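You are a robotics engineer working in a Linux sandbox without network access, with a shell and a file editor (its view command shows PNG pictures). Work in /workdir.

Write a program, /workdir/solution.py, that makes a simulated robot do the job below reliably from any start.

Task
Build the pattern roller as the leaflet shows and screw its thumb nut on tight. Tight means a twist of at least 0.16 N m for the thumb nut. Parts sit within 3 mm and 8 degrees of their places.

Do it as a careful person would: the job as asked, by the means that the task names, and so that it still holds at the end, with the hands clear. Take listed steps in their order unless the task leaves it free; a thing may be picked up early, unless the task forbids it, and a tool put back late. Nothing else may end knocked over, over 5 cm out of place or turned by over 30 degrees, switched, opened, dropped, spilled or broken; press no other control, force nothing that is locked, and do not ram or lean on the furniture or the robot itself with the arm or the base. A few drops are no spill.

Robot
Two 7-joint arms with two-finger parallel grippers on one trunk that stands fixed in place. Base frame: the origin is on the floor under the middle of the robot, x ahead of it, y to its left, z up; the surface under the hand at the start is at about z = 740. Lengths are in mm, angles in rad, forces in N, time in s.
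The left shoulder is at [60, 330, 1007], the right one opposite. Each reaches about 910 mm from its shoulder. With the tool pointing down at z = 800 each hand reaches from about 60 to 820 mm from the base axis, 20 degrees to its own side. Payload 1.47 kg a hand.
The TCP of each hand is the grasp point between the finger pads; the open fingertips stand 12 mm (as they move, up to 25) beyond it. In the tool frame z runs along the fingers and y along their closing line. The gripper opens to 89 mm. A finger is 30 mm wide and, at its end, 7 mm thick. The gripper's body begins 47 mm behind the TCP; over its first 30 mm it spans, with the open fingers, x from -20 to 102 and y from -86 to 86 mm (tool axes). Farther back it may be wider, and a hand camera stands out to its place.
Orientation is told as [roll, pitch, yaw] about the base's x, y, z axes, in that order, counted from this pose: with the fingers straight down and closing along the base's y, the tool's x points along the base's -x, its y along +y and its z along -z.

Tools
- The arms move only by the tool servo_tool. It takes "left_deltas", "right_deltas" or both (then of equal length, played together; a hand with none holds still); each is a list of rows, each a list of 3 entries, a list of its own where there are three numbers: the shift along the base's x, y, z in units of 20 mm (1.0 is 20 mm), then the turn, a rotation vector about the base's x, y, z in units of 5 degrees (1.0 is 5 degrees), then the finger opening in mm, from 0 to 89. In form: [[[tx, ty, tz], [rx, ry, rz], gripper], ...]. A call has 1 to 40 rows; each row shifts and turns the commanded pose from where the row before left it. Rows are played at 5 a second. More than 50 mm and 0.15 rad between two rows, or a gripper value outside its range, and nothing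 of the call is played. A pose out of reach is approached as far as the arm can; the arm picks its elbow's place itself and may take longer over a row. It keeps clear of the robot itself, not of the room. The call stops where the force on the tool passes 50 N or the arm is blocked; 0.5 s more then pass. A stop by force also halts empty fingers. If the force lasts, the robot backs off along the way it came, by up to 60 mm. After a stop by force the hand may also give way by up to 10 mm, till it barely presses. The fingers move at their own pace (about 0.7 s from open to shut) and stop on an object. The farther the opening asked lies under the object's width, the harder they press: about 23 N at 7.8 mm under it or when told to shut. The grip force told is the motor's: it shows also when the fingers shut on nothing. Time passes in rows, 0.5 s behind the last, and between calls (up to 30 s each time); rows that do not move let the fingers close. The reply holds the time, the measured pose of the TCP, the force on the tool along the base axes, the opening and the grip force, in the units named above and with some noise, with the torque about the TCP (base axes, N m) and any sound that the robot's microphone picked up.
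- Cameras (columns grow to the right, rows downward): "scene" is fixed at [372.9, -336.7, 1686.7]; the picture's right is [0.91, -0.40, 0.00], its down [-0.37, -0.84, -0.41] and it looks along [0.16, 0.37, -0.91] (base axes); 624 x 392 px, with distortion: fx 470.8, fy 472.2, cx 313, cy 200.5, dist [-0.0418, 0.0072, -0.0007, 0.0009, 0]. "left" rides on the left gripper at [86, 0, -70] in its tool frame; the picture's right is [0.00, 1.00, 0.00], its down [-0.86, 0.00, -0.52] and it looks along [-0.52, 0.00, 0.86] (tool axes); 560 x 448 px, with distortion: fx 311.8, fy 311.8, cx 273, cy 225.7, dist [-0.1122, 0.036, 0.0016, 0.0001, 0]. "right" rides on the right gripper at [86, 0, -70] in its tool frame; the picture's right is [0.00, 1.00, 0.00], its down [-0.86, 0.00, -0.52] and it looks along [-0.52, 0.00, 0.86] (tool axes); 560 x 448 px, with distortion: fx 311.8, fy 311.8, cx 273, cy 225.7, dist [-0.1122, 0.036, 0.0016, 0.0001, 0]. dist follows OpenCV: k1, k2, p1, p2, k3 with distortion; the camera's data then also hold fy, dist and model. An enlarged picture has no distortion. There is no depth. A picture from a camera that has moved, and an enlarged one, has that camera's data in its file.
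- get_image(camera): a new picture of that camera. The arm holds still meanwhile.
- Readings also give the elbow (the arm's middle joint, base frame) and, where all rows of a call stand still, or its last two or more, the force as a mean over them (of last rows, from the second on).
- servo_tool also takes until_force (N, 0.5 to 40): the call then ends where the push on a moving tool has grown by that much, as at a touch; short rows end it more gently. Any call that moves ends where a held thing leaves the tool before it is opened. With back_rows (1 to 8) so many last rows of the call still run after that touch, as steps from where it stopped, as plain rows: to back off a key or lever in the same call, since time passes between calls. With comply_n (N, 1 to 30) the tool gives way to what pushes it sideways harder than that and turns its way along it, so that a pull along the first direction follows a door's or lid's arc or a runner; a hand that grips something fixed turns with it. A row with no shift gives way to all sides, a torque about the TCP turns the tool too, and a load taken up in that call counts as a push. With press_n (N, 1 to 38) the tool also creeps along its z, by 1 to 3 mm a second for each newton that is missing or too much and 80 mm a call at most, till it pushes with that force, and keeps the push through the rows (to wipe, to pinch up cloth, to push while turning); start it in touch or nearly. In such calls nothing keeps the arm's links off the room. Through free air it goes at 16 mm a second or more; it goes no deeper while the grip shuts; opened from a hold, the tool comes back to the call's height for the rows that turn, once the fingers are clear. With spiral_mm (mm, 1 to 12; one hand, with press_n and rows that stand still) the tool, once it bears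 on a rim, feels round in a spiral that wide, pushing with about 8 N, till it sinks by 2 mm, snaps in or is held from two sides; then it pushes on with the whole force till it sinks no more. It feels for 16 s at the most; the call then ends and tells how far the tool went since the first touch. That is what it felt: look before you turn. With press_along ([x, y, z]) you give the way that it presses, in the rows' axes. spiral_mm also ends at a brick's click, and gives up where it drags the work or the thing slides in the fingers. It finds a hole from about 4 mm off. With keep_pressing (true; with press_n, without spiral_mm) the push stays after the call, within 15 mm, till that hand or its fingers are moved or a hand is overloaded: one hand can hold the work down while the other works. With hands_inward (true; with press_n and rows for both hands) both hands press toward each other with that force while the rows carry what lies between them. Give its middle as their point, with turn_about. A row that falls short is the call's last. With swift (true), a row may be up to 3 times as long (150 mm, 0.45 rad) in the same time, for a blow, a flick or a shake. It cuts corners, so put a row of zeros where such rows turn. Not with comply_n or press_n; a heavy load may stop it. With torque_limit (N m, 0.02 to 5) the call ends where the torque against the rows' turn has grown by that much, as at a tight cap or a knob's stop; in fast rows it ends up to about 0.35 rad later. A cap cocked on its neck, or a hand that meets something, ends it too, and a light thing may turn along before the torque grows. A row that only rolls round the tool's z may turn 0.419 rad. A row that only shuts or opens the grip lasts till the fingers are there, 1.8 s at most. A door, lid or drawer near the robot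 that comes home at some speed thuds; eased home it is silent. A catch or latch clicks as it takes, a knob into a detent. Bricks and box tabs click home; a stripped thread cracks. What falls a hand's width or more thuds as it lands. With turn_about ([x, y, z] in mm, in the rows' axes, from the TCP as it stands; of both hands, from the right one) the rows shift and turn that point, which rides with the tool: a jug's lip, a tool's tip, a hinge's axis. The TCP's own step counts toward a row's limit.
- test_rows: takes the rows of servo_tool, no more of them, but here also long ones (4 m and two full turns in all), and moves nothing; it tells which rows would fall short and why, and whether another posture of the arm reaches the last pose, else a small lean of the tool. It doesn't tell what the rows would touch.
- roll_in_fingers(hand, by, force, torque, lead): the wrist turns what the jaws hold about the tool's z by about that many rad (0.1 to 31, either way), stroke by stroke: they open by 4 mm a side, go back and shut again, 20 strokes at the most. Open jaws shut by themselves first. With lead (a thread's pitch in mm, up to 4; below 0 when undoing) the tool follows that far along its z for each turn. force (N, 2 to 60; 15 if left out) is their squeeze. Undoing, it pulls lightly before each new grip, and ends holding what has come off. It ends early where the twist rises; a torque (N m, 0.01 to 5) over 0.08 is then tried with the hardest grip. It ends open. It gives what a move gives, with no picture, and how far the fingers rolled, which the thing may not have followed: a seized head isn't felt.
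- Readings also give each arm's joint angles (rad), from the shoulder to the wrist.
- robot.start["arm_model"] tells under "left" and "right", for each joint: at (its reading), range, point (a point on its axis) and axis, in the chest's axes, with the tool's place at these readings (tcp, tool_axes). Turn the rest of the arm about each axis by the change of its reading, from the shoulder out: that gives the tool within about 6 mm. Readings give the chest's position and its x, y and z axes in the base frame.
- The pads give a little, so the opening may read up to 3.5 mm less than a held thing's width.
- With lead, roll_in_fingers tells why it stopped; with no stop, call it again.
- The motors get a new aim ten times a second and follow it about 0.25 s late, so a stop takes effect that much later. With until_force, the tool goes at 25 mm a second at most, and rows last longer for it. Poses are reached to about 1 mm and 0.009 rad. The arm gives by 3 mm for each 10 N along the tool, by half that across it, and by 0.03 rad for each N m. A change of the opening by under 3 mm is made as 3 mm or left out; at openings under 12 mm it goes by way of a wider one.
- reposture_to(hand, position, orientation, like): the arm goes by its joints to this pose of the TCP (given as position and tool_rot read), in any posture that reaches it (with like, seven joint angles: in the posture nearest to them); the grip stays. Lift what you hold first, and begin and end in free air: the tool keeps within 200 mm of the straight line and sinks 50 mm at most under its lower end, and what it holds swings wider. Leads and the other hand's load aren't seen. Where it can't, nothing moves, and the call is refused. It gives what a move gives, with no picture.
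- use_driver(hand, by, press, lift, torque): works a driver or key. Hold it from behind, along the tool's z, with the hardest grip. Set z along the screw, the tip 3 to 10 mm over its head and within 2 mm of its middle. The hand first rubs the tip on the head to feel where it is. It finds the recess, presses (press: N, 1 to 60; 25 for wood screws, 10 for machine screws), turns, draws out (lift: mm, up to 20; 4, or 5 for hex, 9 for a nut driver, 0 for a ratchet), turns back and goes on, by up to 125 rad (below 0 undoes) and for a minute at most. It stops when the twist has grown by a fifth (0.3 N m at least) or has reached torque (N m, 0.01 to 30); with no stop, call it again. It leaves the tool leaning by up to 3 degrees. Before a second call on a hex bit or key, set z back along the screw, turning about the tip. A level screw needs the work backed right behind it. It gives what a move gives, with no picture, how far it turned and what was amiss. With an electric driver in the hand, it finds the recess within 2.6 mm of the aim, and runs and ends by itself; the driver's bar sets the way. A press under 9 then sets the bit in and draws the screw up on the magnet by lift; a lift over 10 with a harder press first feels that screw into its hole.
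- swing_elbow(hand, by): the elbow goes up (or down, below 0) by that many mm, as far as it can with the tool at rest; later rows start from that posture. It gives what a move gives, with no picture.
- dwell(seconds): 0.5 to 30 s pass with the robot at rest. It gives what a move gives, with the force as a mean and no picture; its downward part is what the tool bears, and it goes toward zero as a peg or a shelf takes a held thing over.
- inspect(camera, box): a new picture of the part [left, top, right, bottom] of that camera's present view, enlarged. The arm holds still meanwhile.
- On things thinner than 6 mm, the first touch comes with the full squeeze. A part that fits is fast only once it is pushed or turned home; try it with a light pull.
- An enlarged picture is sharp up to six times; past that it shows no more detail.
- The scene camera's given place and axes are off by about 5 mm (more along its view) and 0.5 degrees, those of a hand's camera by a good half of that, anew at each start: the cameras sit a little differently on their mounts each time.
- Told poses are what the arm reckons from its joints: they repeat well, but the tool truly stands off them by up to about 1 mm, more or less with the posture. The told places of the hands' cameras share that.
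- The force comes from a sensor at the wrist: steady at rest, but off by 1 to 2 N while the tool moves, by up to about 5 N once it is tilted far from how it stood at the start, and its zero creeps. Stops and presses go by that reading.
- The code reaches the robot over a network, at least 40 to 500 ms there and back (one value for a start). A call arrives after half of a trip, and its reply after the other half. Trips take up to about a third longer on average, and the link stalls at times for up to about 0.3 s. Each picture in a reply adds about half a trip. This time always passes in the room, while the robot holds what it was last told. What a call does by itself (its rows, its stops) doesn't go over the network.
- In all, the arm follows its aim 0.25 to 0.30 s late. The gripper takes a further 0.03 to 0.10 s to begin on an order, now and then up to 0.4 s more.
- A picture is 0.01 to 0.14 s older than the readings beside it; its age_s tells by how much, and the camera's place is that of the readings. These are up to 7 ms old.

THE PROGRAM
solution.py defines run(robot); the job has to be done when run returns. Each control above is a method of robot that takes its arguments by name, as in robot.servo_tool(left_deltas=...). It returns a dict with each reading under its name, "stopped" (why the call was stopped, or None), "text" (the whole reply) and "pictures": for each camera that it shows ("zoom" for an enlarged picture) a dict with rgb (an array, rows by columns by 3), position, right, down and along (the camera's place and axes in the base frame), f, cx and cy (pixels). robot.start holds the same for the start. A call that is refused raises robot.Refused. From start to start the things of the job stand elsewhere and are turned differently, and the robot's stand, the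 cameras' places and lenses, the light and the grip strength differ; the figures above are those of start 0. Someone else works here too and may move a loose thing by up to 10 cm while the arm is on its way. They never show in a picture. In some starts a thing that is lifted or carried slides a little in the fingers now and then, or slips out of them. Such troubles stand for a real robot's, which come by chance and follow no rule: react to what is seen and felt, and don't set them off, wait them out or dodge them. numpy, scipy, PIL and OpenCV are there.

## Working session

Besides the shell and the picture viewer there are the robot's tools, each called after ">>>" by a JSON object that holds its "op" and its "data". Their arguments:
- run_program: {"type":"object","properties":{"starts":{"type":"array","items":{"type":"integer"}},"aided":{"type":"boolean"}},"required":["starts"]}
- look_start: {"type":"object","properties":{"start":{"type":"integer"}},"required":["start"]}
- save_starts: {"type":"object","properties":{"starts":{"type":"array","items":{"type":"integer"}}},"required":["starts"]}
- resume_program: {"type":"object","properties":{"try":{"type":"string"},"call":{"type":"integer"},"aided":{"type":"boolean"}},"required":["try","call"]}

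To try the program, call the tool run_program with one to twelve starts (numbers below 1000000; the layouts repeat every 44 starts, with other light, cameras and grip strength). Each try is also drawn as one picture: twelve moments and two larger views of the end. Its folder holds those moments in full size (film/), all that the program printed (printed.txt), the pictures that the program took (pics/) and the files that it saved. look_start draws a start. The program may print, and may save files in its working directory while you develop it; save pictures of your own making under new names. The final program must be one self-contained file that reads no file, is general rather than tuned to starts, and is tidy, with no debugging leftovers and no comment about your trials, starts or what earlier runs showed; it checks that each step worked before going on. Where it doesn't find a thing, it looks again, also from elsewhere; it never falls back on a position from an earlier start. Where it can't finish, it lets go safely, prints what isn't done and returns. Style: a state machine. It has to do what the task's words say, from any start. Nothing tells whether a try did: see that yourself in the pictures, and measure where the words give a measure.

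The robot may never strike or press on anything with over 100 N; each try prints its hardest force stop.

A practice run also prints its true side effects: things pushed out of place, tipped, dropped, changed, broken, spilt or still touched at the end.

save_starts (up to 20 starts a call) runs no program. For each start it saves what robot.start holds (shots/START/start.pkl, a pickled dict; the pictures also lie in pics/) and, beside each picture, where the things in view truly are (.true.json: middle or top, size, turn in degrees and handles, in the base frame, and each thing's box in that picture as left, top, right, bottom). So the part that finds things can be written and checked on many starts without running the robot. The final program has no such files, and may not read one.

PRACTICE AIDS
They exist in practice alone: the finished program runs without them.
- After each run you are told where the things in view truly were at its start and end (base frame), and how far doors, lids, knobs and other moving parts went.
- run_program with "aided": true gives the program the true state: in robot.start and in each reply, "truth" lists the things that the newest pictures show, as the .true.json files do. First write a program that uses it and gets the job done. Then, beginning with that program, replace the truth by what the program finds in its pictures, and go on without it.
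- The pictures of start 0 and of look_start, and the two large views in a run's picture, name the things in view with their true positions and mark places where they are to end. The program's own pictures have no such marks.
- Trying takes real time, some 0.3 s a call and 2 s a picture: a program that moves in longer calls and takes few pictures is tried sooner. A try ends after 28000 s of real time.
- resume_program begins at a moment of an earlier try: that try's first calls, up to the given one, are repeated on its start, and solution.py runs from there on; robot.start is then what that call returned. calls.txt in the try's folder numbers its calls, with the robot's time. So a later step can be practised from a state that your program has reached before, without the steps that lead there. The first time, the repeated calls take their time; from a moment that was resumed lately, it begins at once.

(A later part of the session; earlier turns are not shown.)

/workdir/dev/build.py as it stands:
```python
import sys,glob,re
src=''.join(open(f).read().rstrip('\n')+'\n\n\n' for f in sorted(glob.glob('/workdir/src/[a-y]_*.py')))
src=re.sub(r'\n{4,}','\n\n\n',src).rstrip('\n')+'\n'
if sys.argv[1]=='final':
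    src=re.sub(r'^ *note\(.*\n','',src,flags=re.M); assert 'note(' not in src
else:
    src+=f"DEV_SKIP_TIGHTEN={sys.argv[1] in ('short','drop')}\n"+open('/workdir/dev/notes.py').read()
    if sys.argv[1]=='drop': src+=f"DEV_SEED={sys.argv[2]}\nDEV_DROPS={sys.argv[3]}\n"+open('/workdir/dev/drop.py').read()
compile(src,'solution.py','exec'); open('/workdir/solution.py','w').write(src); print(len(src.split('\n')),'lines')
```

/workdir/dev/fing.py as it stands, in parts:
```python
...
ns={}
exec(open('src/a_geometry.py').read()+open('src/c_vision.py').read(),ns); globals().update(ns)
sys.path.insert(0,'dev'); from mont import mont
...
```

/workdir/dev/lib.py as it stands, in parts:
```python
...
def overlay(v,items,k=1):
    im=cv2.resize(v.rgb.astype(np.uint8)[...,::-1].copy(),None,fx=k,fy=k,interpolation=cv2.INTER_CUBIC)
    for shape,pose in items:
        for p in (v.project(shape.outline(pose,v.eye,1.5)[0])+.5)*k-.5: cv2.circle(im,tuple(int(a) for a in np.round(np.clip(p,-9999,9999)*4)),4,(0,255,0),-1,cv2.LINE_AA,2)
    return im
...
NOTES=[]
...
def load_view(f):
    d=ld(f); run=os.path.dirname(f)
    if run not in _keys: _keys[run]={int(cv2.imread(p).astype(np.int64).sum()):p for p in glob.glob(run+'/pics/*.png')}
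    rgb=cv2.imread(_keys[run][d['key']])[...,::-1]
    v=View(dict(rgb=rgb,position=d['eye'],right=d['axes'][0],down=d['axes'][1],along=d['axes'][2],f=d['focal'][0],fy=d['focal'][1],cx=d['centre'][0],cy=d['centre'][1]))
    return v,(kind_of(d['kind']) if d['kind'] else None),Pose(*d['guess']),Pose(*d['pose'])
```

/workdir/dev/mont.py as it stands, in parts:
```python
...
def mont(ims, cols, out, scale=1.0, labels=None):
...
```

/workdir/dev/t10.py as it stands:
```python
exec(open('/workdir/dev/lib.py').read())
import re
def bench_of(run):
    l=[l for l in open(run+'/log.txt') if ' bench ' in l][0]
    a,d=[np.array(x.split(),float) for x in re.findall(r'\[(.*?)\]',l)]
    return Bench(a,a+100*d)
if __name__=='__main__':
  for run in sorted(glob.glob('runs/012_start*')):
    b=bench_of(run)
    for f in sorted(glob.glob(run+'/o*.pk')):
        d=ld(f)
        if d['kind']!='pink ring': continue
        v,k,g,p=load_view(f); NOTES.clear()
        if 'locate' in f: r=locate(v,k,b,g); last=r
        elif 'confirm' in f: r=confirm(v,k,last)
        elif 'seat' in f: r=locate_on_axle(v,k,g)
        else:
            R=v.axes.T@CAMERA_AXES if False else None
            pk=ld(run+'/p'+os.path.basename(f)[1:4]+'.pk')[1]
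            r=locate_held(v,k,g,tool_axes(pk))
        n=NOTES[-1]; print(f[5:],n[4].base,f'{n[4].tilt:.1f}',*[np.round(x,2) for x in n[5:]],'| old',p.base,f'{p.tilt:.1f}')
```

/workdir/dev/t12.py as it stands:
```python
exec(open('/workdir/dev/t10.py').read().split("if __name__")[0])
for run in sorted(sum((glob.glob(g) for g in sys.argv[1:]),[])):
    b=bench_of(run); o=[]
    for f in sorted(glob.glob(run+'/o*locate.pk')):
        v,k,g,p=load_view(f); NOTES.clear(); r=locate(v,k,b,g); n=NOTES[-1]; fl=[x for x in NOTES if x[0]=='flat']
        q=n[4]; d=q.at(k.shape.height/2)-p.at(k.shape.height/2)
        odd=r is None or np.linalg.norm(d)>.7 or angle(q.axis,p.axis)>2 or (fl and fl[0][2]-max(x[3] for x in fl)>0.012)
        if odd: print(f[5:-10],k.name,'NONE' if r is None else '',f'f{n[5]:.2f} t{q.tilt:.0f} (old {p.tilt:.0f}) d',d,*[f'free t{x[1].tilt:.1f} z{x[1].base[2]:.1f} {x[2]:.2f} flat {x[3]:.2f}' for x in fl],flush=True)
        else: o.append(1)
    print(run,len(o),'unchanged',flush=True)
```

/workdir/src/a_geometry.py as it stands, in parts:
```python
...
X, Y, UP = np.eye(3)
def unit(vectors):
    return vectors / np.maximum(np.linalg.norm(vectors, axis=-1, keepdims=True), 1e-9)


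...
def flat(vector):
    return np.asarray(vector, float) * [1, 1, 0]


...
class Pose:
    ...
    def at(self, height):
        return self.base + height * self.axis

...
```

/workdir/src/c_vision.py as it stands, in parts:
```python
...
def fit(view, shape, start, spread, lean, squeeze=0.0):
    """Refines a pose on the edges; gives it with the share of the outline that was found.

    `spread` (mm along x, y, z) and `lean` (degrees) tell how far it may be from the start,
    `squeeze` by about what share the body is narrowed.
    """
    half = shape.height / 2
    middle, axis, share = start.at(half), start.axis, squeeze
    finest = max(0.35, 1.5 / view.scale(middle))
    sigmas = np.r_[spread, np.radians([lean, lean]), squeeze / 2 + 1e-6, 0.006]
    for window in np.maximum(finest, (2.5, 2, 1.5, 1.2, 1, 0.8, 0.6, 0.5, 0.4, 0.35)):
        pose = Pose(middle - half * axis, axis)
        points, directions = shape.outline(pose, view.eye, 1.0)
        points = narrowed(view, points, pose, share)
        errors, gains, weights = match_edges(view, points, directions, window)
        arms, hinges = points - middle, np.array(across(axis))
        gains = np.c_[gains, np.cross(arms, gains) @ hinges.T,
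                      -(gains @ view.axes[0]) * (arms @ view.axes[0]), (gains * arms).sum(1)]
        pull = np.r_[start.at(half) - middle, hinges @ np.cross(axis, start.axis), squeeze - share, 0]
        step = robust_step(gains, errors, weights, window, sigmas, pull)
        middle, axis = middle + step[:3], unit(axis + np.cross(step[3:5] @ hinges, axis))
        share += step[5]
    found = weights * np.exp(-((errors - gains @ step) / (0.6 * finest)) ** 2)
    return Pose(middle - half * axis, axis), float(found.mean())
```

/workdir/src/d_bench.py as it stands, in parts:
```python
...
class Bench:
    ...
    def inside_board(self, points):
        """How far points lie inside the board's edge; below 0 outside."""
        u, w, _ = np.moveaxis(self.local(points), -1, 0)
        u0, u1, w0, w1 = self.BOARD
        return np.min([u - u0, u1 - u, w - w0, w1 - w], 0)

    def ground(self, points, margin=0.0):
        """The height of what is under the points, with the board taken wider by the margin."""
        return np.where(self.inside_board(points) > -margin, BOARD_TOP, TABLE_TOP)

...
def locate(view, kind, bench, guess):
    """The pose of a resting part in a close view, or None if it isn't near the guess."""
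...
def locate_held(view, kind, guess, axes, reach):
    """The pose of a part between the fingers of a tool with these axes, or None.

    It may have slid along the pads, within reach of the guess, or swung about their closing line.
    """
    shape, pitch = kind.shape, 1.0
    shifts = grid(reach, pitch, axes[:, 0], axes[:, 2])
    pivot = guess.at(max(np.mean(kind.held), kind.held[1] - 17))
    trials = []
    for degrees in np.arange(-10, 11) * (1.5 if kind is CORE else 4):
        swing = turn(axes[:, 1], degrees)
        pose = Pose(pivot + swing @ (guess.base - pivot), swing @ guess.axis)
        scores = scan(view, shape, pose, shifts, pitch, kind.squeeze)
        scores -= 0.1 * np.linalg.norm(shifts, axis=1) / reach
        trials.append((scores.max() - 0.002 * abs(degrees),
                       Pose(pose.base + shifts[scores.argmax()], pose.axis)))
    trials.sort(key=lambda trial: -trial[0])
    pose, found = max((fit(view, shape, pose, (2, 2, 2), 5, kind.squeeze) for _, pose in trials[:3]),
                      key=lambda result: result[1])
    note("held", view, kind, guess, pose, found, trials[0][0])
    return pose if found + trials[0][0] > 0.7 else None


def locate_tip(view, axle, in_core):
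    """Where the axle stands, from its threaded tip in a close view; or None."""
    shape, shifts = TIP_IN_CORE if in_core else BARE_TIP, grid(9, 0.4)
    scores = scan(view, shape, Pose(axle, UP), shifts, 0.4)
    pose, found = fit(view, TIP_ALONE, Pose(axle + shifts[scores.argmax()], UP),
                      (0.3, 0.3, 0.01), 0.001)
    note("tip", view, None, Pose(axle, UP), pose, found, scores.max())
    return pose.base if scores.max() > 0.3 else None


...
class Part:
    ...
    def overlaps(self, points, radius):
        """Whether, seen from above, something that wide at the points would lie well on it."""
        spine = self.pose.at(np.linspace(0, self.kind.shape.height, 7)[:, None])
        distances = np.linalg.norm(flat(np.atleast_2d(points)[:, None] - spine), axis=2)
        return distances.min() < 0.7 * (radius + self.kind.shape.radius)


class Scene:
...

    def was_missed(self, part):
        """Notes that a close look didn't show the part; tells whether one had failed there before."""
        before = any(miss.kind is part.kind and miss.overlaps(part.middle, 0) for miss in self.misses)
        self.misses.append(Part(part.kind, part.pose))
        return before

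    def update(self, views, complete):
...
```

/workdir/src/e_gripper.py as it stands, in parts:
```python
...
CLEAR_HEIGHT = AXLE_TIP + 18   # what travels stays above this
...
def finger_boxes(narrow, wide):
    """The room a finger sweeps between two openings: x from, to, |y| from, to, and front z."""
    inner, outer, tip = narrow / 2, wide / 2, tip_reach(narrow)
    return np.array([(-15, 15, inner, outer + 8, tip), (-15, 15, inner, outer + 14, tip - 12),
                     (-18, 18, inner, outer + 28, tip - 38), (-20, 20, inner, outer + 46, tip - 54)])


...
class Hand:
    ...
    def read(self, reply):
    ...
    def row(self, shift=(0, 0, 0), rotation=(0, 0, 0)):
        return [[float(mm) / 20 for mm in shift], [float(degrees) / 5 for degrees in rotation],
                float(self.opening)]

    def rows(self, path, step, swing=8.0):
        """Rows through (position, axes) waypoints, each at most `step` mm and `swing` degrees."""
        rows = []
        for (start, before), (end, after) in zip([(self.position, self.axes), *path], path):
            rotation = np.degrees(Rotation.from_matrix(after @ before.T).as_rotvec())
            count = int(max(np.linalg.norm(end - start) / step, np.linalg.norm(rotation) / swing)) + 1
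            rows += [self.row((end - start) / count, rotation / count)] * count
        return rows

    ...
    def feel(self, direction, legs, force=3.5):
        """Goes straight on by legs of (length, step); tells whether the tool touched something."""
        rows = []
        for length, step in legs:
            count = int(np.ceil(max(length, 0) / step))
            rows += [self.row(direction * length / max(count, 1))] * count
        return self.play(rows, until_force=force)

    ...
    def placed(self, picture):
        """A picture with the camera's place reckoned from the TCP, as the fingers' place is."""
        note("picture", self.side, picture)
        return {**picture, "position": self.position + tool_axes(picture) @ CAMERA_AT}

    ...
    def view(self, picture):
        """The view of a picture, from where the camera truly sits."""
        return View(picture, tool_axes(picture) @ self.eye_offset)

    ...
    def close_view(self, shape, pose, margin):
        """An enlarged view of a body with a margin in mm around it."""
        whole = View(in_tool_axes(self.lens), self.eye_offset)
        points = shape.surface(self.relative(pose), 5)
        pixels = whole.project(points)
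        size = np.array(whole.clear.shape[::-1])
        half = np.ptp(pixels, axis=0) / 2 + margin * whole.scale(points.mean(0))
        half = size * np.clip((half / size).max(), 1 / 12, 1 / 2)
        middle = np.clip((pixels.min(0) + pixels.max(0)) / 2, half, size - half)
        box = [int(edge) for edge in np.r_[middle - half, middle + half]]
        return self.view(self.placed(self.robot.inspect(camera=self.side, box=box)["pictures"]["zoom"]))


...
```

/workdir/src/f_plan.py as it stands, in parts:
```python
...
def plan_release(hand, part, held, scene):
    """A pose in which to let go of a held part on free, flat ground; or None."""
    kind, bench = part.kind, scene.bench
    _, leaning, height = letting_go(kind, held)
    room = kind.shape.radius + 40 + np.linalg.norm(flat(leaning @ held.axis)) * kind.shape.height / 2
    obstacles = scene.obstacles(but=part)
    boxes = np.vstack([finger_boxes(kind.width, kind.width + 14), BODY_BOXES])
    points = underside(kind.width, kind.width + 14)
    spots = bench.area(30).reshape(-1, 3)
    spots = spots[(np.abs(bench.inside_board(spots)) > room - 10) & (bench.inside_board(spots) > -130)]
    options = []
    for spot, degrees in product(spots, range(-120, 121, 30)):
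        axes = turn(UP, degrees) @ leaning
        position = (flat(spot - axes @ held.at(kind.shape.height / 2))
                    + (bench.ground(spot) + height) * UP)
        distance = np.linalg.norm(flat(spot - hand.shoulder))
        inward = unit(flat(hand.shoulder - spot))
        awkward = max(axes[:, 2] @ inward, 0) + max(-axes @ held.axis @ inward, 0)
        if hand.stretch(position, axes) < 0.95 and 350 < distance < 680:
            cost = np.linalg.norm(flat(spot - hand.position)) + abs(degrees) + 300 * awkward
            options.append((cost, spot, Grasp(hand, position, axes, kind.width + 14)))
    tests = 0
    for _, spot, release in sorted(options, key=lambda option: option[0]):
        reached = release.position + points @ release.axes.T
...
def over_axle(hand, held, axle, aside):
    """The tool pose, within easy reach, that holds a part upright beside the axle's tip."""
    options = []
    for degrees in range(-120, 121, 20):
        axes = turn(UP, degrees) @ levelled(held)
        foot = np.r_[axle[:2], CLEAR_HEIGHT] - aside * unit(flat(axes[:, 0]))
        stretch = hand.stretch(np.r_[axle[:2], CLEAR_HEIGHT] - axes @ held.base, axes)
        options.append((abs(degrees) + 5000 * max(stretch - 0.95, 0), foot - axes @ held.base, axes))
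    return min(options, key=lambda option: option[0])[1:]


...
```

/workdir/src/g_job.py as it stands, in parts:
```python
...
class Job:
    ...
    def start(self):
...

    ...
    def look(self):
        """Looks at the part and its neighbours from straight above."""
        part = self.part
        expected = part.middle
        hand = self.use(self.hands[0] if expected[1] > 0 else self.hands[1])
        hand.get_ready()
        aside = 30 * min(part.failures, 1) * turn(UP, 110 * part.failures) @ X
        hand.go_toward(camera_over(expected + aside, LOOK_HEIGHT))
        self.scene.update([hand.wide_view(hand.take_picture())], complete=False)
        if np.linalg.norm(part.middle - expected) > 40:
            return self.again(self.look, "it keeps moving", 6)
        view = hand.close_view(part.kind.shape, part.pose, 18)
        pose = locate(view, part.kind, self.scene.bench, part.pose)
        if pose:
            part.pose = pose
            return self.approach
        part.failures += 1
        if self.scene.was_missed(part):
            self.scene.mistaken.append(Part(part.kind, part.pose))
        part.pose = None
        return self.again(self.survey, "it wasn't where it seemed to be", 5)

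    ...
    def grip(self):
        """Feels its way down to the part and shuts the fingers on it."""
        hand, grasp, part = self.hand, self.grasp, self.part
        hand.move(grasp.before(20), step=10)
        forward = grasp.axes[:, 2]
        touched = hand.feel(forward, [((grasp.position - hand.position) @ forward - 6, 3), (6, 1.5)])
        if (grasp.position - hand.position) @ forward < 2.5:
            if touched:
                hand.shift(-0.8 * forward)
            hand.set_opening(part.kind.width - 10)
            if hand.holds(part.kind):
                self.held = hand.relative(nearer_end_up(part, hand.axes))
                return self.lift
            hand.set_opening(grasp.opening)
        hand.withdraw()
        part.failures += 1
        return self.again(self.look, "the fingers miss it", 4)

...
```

```bash
cd /workdir && python - <<'E'
def sub(f,a,b):
    s=open(f).read(); assert s.count(a)==1,(f,a,s.count(a)); open(f,'w').write(s.replace(a,b))
C='src/c_vision.py'; D='src/d_bench.py'; G='src/g_job.py'; H='src/e_gripper.py'; P='src/f_plan.py'
sub(C,'''        pull = np.r_[start.at(half) - middle, hinges @ np.cross(axis, start.axis), squeeze - share, 0]
''','''        pull = np.r_[start.at(half) - middle, hinges @ np.cross(axis, start.axis),
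                     squeeze - share, 0]
''')
sub(D,'''    pose, found = max((fit(view, shape, pose, (2, 2, 2), 5, kind.squeeze) for _, pose in trials[:3]),
                      key=lambda result: result[1])
''','''    fits = [fit(view, shape, pose, (2, 2, 2), 5, kind.squeeze) for _, pose in trials[:3]]
    pose, found = max(fits, key=lambda result: result[1])
''')
sub(D,'''    def was_missed(self, part):
        """Notes that a close look didn't show the part; tells whether one had failed there before."""
        before = any(miss.kind is part.kind and miss.overlaps(part.middle, 0) for miss in self.misses)
        self.misses.append(Part(part.kind, part.pose))
        return before
''','''    def forget(self, part):
        """Drops a place where a close look didn't show the part; the second time, for good."""
        again = any(miss.kind is part.kind and miss.overlaps(part.middle, 0) for miss in self.misses)
        (self.mistaken if again else self.misses).append(Part(part.kind, part.pose))
        part.pose = None
''')
sub(D,'''        again = any(miss.kind is part.kind and miss.overlaps(part.middle, 0) for miss in self.misses)
''','''        again = any(miss.kind is part.kind and miss.overlaps(part.middle, 0)
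                    for miss in self.misses)
''')
sub(G,'''        if self.scene.was_missed(part):
            self.scene.mistaken.append(Part(part.kind, part.pose))
        part.pose = None
''','''        self.scene.forget(part)
''')
sub(H,'''    return np.array([(-15, 15, inner, outer + 8, tip), (-15, 15, inner, outer + 14, tip - 12),
                     (-18, 18, inner, outer + 28, tip - 38), (-20, 20, inner, outer + 46, tip - 54)])
''','''    return np.array([(-half, half, inner, outer + thickness, tip - back) for half, thickness, back
                     in ((15, 8, 0), (15, 14, 12), (18, 28, 38), (20, 46, 54))])
''')
sub(H,'''            count = int(max(np.linalg.norm(end - start) / step, np.linalg.norm(rotation) / swing)) + 1
            rows += [self.row((end - start) / count, rotation / count)] * count
''','''            shift = end - start
            count = int(max(np.linalg.norm(shift) / step, np.linalg.norm(rotation) / swing)) + 1
            rows += [self.row(shift / count, rotation / count)] * count
''')
sub(H,'''        return self.view(self.placed(self.robot.inspect(camera=self.side, box=box)["pictures"]["zoom"]))
''','''        reply = self.robot.inspect(camera=self.side, box=box)
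        return self.view(self.placed(reply["pictures"]["zoom"]))
''')
sub(P,'''    room = kind.shape.radius + 40 + np.linalg.norm(flat(leaning @ held.axis)) * kind.shape.height / 2
''','''    half = kind.shape.height / 2
    room = kind.shape.radius + 40 + half * np.linalg.norm(flat(leaning @ held.axis))
''')
sub(P,'''    spots = spots[(np.abs(bench.inside_board(spots)) > room - 10) & (bench.inside_board(spots) > -130)]
''','''    inside = bench.inside_board(spots)
    spots = spots[(np.abs(inside) > room - 10) & (inside > -130)]
''')
sub(P,'''        position = (flat(spot - axes @ held.at(kind.shape.height / 2))
                    + (bench.ground(spot) + height) * UP)
''','''        position = flat(spot - axes @ held.at(half)) + (bench.ground(spot) + height) * UP
''')
sub(P,'''        foot = np.r_[axle[:2], CLEAR_HEIGHT] - aside * unit(flat(axes[:, 0]))
        stretch = hand.stretch(np.r_[axle[:2], CLEAR_HEIGHT] - axes @ held.base, axes)
        options.append((abs(degrees) + 5000 * max(stretch - 0.95, 0), foot - axes @ held.base, axes))
''','''        over = np.r_[axle[:2], CLEAR_HEIGHT] - axes @ held.base
        cost = abs(degrees) + 5000 * max(hand.stretch(over, axes) - 0.95, 0)
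        options.append((cost, over - aside * unit(flat(axes[:, 0])), axes))
''')
sub(G,'''        touched = hand.feel(forward, [((grasp.position - hand.position) @ forward - 6, 3), (6, 1.5)])
''','''        way = (grasp.position - hand.position) @ forward
        touched = hand.feel(forward, [(way - 6, 3), (6, 1.5)])
''')
sub(D,"    return pose.base if scores.max() > 0.3 else None\n","    return pose.base if scores.max() > 0.3 and found > 0.2 else None\n")
E
grep -h " tip [0-9]" runs/01[2-6]*/log.txt | awk '{print $(NF-1), $NF}' | sort -n | head -8;  grep -h " tip [0-9]" runs/01[2-6]*/log.txt | awk '{print $NF, $(NF-1)}' | sort -n | head -5; grep -h " seat [0-9]" runs/01[2-6]*/log.txt | awk '{print $NF+$(NF-1), $4}' | sort -n | head -40 | tr '\n' ';'; timeout 500 python dev/t12.py 'runs/015_start[17]*' 'runs/016_start22' 'runs/012_start[25]'
```

```text
0.53 0.48
0.57 0.42
0.59 0.54
0.59 0.59
0.60 0.50
0.60 0.51
0.60 0.51
0.62 0.51
0.42 0.57
0.42 0.65
0.42 0.67
0.45 0.67
0.45 0.68
0.18 black;0.23 blue;0.24 black;0.24 thumb;0.25 thumb;0.26 black;0.28 thumb;0.3 black;0.3 black;0.3 blue;0.31 black;0.31 blue;0.31 thumb;0.32 black;0.33 black;0.34 black;0.37 thumb;0.5 spacer;0.6 spacer;0.73 end;0.76 core;0.78 core;0.81 core;0.87 black;0.88 end;0.89 core;0.89 core;0.89 spacer;0.9 spacer;0.9 thumb;0.91 spacer;0.93 black;0.93 spacer;0.94 end;0.94 spacer;0.94 spacer;0.97 end;0.98 spacer;0.99 end;0.99 spacer;012_start2/o094 thumb nut NONE f0.59 t91 (old 91) d [-0.    0.03 -0.15]
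012_start2/o096 thumb nut NONE f0.45 t90 (old 90) d [ 0.   -0.02 -0.15]
012_start2/o098 thumb nut NONE f0.47 t87 (old 93) d [-4.07 -0.01  1.96]
012_start2/o148 thumb nut NONE f0.41 t77 (old 77) d [0.11 0.03 0.6 ]
012_start2/o150 thumb nut NONE f0.57 t91 (old 91) d [ 0.   -0.01  0.22]
runs/012_start2 11 unchanged
012_start5/o056 pink ring  f0.73 t0 (old 10) d [-0.32  0.12 -8.09]
runs/012_start5 9 unchanged
015_start10/o221 thumb nut  f0.79 t180 (old 0) d [-0.  0.  0.]
015_start10/o236 thumb nut  f0.79 t180 (old 0) d [0.04 0.01 0.  ]
015_start10/o252 thumb nut  f0.80 t180 (old 0) d [ 0.02 -0.    0.  ]
015_start10/o267 thumb nut  f0.79 t180 (old 0) d [ 0.02 -0.02  0.  ]
runs/015_start10 20 unchanged
015_start7/o029 core NONE f0.10 t177 (old 20) d [ 4.55 -8.98 -3.38]
015_start7/o043 core NONE f0.47 t93 (old 93) d [0. 0. 0.]
015_start7/o045 core NONE f0.23 t85 (old 99) d [0.52 0.14 2.17]
015_start7/o059 core NONE f0.32 t103 (old 103) d [0. 0. 0.]
015_start7/o254 end collar  f0.84 t7 (old 0) d [0.45 0.   3.6 ]
015_start7/o256 end collar  f0.82 t7 (old 0) d [0.27 0.01 1.91]
015_start7/o279 thumb nut  f0.80 t180 (old 0) d [-0.05  0.02  0.  ]
015_start7/o313 thumb nut NONE f0.52 t87 (old 87) d [0.03 0.04 0.57]
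015_start7/o316 thumb nut NONE f0.43 t91 (old 91) d [ 0.01 -0.2  -0.97]
015_start7/o319 thumb nut NONE f0.40 t90 (old 90) d [-0.02  0.01  0.28]
015_start7/o345 thumb nut NONE f0.46 t96 (old 96) d [-0. -0. -0.]
015_start7/o359 thumb nut NONE f0.33 t89 (old 89) d [ 0.56  0.35 -2.45]
015_start7/o398 thumb nut NONE f0.49 t87 (old 87) d [-0.    0.01  0.1 ]
015_start7/o412 thumb nut NONE f0.39 t91 (old 91) d [-0.01 -0.18 -0.28]
runs/015_start7 25 unchanged
016_start22/o052 core  f0.91 t96 (old 96) d [-0.02 -0.   -1.88]
016_start22/o117 black ring  f0.83 t0 (old 12) d [-0.03 -0.49 -6.58]
runs/016_start22 13 unchanged
```

```bash
cd /workdir && grep -H " seat [0-9]" runs/01[2-6]*/log.txt | awk '{s=$NF+$(NF-1); if (s>0.45 && s<0.9) print $1,$4,$5,$(NF-1),$NF}'; grep -B6 -A3 -E "locate 25[46] " runs/015_start7/log.txt | grep -E "TRUTH|locate|found|AGAIN"; cat > dev/t16.py <<'E'
exec(open('/workdir/dev/t10.py').read().split("if __name__")[0])
ims=[]
for f in sys.argv[1:]:
    b=bench_of(os.path.dirname(f)); v,k,g,p=load_view(f); locate(v,k,b,g); ims+=[overlay(v,[(k.shape,p)]),overlay(v,[(k.shape,NOTES[-1][4])])]
mont(ims,4,'view/m1.png',.7)
E
python dev/t16.py runs/015_start7/o254_locate.pk runs/015_start7/o256_locate.pk runs/012_start5/o056_locate.pk runs/016_start38/o062_locate.pk
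```

```text
runs/012_start0/log.txt: 18 core 0.02 0.87]
runs/012_start0/log.txt: 42 spacer 0.43 0.47]
runs/012_start0/log.txt: 54 spacer 0.43 0.46]
runs/012_start1/log.txt: 22 core 0.08 0.73]
runs/012_start1/log.txt: 36 spacer 0.6 ]
runs/012_start1/log.txt: 72 end 0.07 0.81]
runs/012_start2/log.txt: 18 core 0.03 0.86]
runs/012_start5/log.txt: 18 core 0.1 0.66]
runs/012_start5/log.txt: 54 spacer 0.5 ]
runs/012_start5/log.txt: 66 end 0.04 0.69]
runs/012_start9/log.txt: 18 core 0.1 0.68]
runs/015_start33/log.txt: 100 black 0.47 0.40
1111.5 found end collar P[490.36  -0.46 749.  ]^[0. 0.]t0 0.90
1111.5 TRUTH end collar [490.0, 0.0, 756.0] tilt 173 yaw 173.00
1115.6 locate 254 end collar P[489.59   0.6  749.  ]^[-0.  0.]t0 d [-0.77  1.05  0.  ] 0.89 [28.5   0.09  0.72]
1115.6 AGAIN there is no room to grasp it 1
1126.8 locate 256 end collar P[489.11  -1.56 749.  ]^[-0.  0.]t0 d [-0.48 -2.16 -0.  ] 0.82 [34.9   0.06  0.83]
1126.8 AGAIN there is no room to grasp it 2
```

View /workdir/view/m1.png

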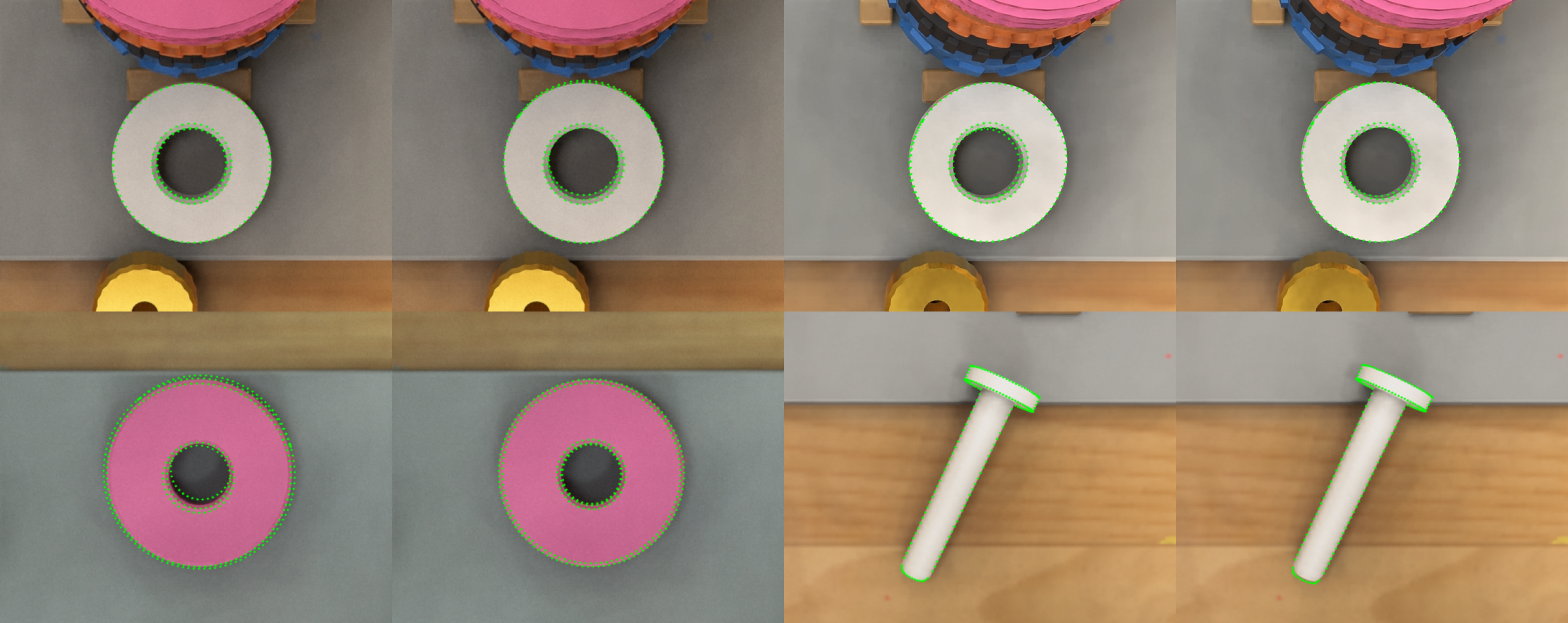

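```bash
cd /workdir && python dev/build.py full
```

```text
1661 lines
```

>>> {"op": "run_program", "data": {"starts": [8,16,18,21,23,32,42,66]}}

```text
start 8: the program ran to its end; ended at 540 s after 243 calls; force stops 0; side effects: none; picture: runs/017_start8/film.png
truly, at the start (base frame, mm): roller core middle [543.0, 312.0, 799.0], turned -162.0 degrees; blue pattern ring middle [684.0, -33.0, 756.0], turned 130.0 degrees; wooden spacer middle [517.0, 108.0, 753.0], turned 33.0 degrees; black pattern ring middle [579.0, 235.0, 756.0], turned 21.0 degrees; wooden spacer middle [634.0, 107.0, 753.0], turned -104.0 degrees; orange pattern ring middle [641.0, -154.0, 756.0], turned 37.0 degrees; wooden spacer middle [541.0, -38.0, 753.0], turned -112.0 degrees; pink pattern ring middle [704.0, 143.0, 756.0], turned 44.0 degrees; end collar middle [665.0, 270.0, 753.0], turned -90.0 degrees; thumb nut middle [456.0, -93.0, 749.0], turned -23.0 degrees; grey work board middle [605.0, 50.0, 755.0], turned -90.0 degrees; pattern roller frame middle [616.0, 50.0, 807.0], turned -90.0 degrees
truly, at the end (base frame, mm): roller core middle [536.0, 50.0, 804.0], turned -163.0 degrees; blue pattern ring middle [536.0, 50.0, 767.0], turned 131.0 degrees; black pattern ring middle [536.0, 50.0, 790.0], turned 20.0 degrees; wooden spacer middle [535.0, 50.0, 824.0], turned -55.0 degrees; orange pattern ring middle [536.0, 50.0, 813.0], turned 37.0 degrees; wooden spacer middle [535.0, 51.0, 801.0], turned -110.0 degrees; pink pattern ring middle [536.0, 50.0, 835.0], turned 44.0 degrees; end collar middle [536.0, 50.0, 847.0], turned -91.0 degrees; thumb nut middle [535.0, 50.0, 861.0], turned -37.0 degrees
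The roller is built and its nut is tightened to 0.22 N m.

start 16: the program ran to its end; ended at 518 s after 247 calls; force stops 0; side effects: none; picture: runs/017_start16/film.png
truly, at the start (base frame, mm): roller core middle [477.0, 132.0, 799.0], turned -64.0 degrees; blue pattern ring middle [660.0, -131.0, 756.0], turned 150.0 degrees; wooden spacer middle [459.0, -110.0, 751.0], turned 76.0 degrees; black pattern ring middle [567.0, -133.0, 756.0], turned 33.0 degrees; wooden spacer middle [737.0, 77.0, 753.0], turned 6.0 degrees; orange pattern ring middle [694.0, -245.0, 756.0], turned -19.0 degrees; wooden spacer middle [601.0, -316.0, 753.0], turned 45.0 degrees; pink pattern ring middle [603.0, 20.0, 756.0], turned 21.0 degrees; end collar middle [570.0, 146.0, 753.0], turned -105.0 degrees; thumb nut middle [510.0, 9.0, 756.0], turned 177.0 degrees; grey work board middle [605.0, -50.0, 755.0], turned -90.0 degrees; pattern roller frame middle [617.0, -50.0, 807.0], turned -90.0 degrees
truly, at the end (base frame, mm): roller core middle [535.0, -50.0, 804.0], turned -65.0 degrees; blue pattern ring middle [535.0, -51.0, 767.0], turned 107.0 degrees; black pattern ring middle [535.0, -51.0, 790.0], turned 45.0 degrees; orange pattern ring middle [535.0, -50.0, 813.0], turned -17.0 degrees; pink pattern ring middle [535.0, -50.0, 835.0], turned 21.0 degrees; end collar middle [535.0, -50.0, 847.0], turned -105.0 degrees; thumb nut middle [534.0, -50.0, 861.0], turned 68.0 degrees
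94 it has moved; 96 it keeps moving; The roller is built and its nut is tightened to 0.22 N m.

start 18: the program ran to its end; ended at 592 s after 257 calls; force stops 0; side effects: none; picture: runs/017_start18/film.png
truly, at the start (base frame, mm): roller core middle [467.0, -113.0, 799.0], turned -55.0 degrees; blue pattern ring middle [703.0, 98.0, 756.0], turned -130.0 degrees; wooden spacer middle [518.0, 82.0, 753.0], turned 130.0 degrees; black pattern ring middle [575.0, 210.0, 756.0], turned -90.0 degrees; wooden spacer middle [660.0, -210.0, 753.0], turned -90.0 degrees; orange pattern ring middle [596.0, -221.0, 756.0], turned -5.0 degrees; wooden spacer middle [471.0, -55.0, 753.0], turned -116.0 degrees; pink pattern ring middle [613.0, 69.0, 756.0], turned 84.0 degrees; end collar middle [733.0, 183.0, 753.0], turned -106.0 degrees; thumb nut middle [455.0, 5.0, 749.0], turned 13.0 degrees; grey work board middle [605.0, 0.0, 755.0], turned -90.0 degrees; pattern roller frame middle [617.0, 0.0, 807.0], turned -90.0 degrees
truly, at the end (base frame, mm): roller core middle [535.0, 0.0, 804.0], turned -55.0 degrees; blue pattern ring middle [535.0, 0.0, 767.0], turned -133.0 degrees; black pattern ring middle [535.0, 0.0, 790.0], turned -88.0 degrees; orange pattern ring middle [535.0, 0.0, 813.0], turned -8.0 degrees; pink pattern ring middle [535.0, 0.0, 835.0], turned 85.0 degrees; end collar middle [535.0, 0.0, 847.0], turned -75.0 degrees; thumb nut middle [534.0, 0.0, 861.0], turned 14.0 degrees
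198 it has moved; 200 it keeps moving; The roller is built and its nut is tightened to 0.22 N m.

start 21: the program ran to its end; ended at 493 s after 248 calls; force stops 0; side effects: none; picture: runs/017_start21/film.png
truly, at the start (base frame, mm): roller core middle [559.0, 284.0, 799.0], turned -98.0 degrees; blue pattern ring middle [776.0, -139.0, 756.0], turned 104.0 degrees; wooden spacer middle [718.0, -223.0, 753.0], turned -109.0 degrees; black pattern ring middle [668.0, 254.0, 756.0], turned 4.0 degrees; wooden spacer middle [772.0, -36.0, 753.0], turned -33.0 degrees; orange pattern ring middle [625.0, -170.0, 756.0], turned -90.0 degrees; wooden spacer middle [509.0, -156.0, 751.0], turned -156.0 degrees; pink pattern ring middle [766.0, 190.0, 756.0], turned 173.0 degrees; end collar middle [688.0, 122.0, 753.0], turned -16.0 degrees; thumb nut middle [548.0, 176.0, 756.0], turned -149.0 degrees
truly, at the end (base frame, mm): roller core middle [585.0, 50.0, 804.0], turned -98.0 degrees; blue pattern ring middle [585.0, 49.0, 767.0], turned 107.0 degrees; black pattern ring middle [585.0, 49.0, 790.0], turned 5.0 degrees; orange pattern ring middle [585.0, 50.0, 813.0], turned -89.0 degrees; pink pattern ring middle [585.0, 50.0, 835.0], turned 173.0 degrees; end collar middle [585.0, 50.0, 847.0], turned -16.0 degrees; thumb nut middle [584.0, 50.0, 861.0], turned -147.0 degrees
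The roller is built and its nut is tightened to 0.22 N m.

start 23: the program ran to its end; ended at 541 s after 247 calls; force stops 0; side effects: none; picture: runs/017_start23/film.png
truly, at the start (base frame, mm): roller core middle [544.0, 198.0, 799.0], turned -144.0 degrees; blue pattern ring middle [736.0, -156.0, 756.0], turned 115.0 degrees; wooden spacer middle [557.0, 72.0, 753.0], turned 15.0 degrees; black pattern ring middle [625.0, 160.0, 756.0], turned -90.0 degrees; wooden spacer middle [715.0, -231.0, 753.0], turned 138.0 degrees; orange pattern ring middle [616.0, -274.0, 756.0], turned 85.0 degrees; wooden spacer middle [512.0, 6.0, 752.0], turned 11.0 degrees; pink pattern ring middle [725.0, 93.0, 756.0], turned -37.0 degrees; end collar middle [697.0, 14.0, 753.0], turned -160.0 degrees; thumb nut middle [564.0, -202.0, 756.0], turned -8.0 degrees; grey work board middle [655.0, -50.0, 755.0], turned -90.0 degrees; pattern roller frame middle [667.0, -50.0, 807.0], turned -90.0 degrees
truly, at the end (base frame, mm): roller core middle [585.0, -50.0, 804.0], turned -144.0 degrees; blue pattern ring middle [585.0, -50.0, 767.0], turned 114.0 degrees; black pattern ring middle [585.0, -50.0, 790.0], turned -89.0 degrees; orange pattern ring middle [586.0, -50.0, 813.0], turned 85.0 degrees; pink pattern ring middle [585.0, -51.0, 835.0], turned -37.0 degrees; end collar middle [585.0, -50.0, 847.0], turned -100.0 degrees; thumb nut middle [585.0, -50.0, 861.0], turned -3.0 degrees
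The roller is built and its nut is tightened to 0.22 N m.

start 32: the program ran to its end; ended at 521 s after 247 calls; force stops 0; side effects: none; picture: runs/017_start32/film.png
truly, at the start (base frame, mm): roller core middle [508.0, 188.0, 799.0], turned 18.0 degrees; blue pattern ring middle [685.0, -82.0, 756.0], turned 83.0 degrees; wooden spacer middle [479.0, 15.0, 753.0], turned 179.0 degrees; black pattern ring middle [575.0, 210.0, 756.0], turned -90.0 degrees; wooden spacer middle [608.0, -224.0, 753.0], turned -150.0 degrees; orange pattern ring middle [725.0, -158.0, 756.0], turned -88.0 degrees; wooden spacer middle [501.0, -61.0, 753.0], turned -112.0 degrees; pink pattern ring middle [684.0, 91.0, 756.0], turned 119.0 degrees; end collar middle [665.0, 220.0, 753.0], turned -90.0 degrees; thumb nut middle [456.0, 78.0, 749.0], turned 119.0 degrees; grey work board middle [605.0, 0.0, 755.0], turned -90.0 degrees; pattern roller frame middle [617.0, 0.0, 807.0], turned -90.0 degrees
truly, at the end (base frame, mm): roller core middle [535.0, 0.0, 804.0], turned 17.0 degrees; blue pattern ring middle [535.0, 0.0, 767.0], turned 82.0 degrees; black pattern ring middle [535.0, 0.0, 790.0], turned -84.0 degrees; orange pattern ring middle [535.0, 1.0, 813.0], turned -52.0 degrees; pink pattern ring middle [535.0, 0.0, 835.0], turned 119.0 degrees; end collar middle [535.0, 0.0, 847.0], turned -100.0 degrees; thumb nut middle [534.0, 1.0, 861.0], turned 121.0 degrees
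321 it has moved; 322 it keeps moving; The roller is built and its nut is tightened to 0.22 N m.

start 42: the program ran to its end; ended at 566 s after 238 calls; force stops 0; side effects: none; picture: runs/017_start42/film.png
truly, at the start (base frame, mm): roller core middle [551.0, -109.0, 799.0], turned 35.0 degrees; blue pattern ring middle [697.0, -165.0, 756.0], turned 109.0 degrees; wooden spacer middle [518.0, -236.0, 753.0], turned -124.0 degrees; black pattern ring middle [575.0, 160.0, 756.0], turned -90.0 degrees; wooden spacer middle [571.0, -209.0, 753.0], turned -177.0 degrees; orange pattern ring middle [686.0, -270.0, 756.0], turned -105.0 degrees; wooden spacer middle [486.0, -180.0, 753.0], turned -112.0 degrees; pink pattern ring middle [645.0, 75.0, 756.0], turned 95.0 degrees; end collar middle [645.0, 153.0, 753.0], turned -15.0 degrees; thumb nut middle [454.0, 82.0, 749.0], turned -26.0 degrees; grey work board middle [605.0, -50.0, 755.0], turned -90.0 degrees; pattern roller frame middle [617.0, -50.0, 807.0], turned -90.0 degrees
truly, at the end (base frame, mm): roller core middle [535.0, -50.0, 804.0], turned 54.0 degrees; blue pattern ring middle [535.0, -51.0, 767.0], turned 109.0 degrees; black pattern ring middle [535.0, -50.0, 790.0], turned -89.0 degrees; orange pattern ring middle [535.0, -50.0, 813.0], turned -105.0 degrees; pink pattern ring middle [535.0, -50.0, 835.0], turned 96.0 degrees; end collar middle [535.0, -50.0, 847.0], turned -15.0 degrees; thumb nut middle [534.0, -50.0, 861.0], turned -23.0 degrees
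The roller is built and its nut is tightened to 0.22 N m.

start 66: the program ran to its end; ended at 669 s after 336 calls; force stops 0; side effects: none; picture: runs/017_start66/film.png
truly, at the start (base frame, mm): roller core middle [448.0, -178.0, 752.0], turned -92.0 degrees; blue pattern ring middle [759.0, -184.0, 756.0], turned -137.0 degrees; wooden spacer middle [577.0, 35.0, 753.0], turned 89.0 degrees; black pattern ring middle [640.0, 169.0, 756.0], turned 5.0 degrees; wooden spacer middle [641.0, 6.0, 753.0], turned -9.0 degrees; orange pattern ring middle [646.0, -260.0, 756.0], turned -89.0 degrees; wooden spacer middle [566.0, -128.0, 753.0], turned 107.0 degrees; pink pattern ring middle [714.0, 96.0, 756.0], turned 105.0 degrees; end collar middle [773.0, 171.0, 753.0], turned 115.0 degrees; thumb nut middle [568.0, 238.0, 756.0], turned 125.0 degrees; grey work board middle [655.0, -50.0, 755.0], turned -90.0 degrees; pattern roller frame middle [667.0, -50.0, 807.0], turned -90.0 degrees
truly, at the end (base frame, mm): roller core middle [585.0, -51.0, 804.0], turned -135.0 degrees; blue pattern ring middle [585.0, -51.0, 767.0], turned -135.0 degrees; black pattern ring middle [585.0, -51.0, 790.0], turned 14.0 degrees; orange pattern ring middle [585.0, -51.0, 813.0], turned -90.0 degrees; pink pattern ring middle [585.0, -50.0, 835.0], turned 104.0 degrees; end collar middle [585.0, -51.0, 847.0], turned 115.0 degrees; thumb nut middle [584.0, -50.0, 861.0], turned 126.0 degrees
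95 it can't be grasped straight; 141 the fingers miss it; 142 it keeps moving; 232 it isn't in its place on the axle; 266 it wasn't found; 308 it wasn't found; 319 it sticks on the core; The roller is built and its nut is tightened to 0.22 N m.
```

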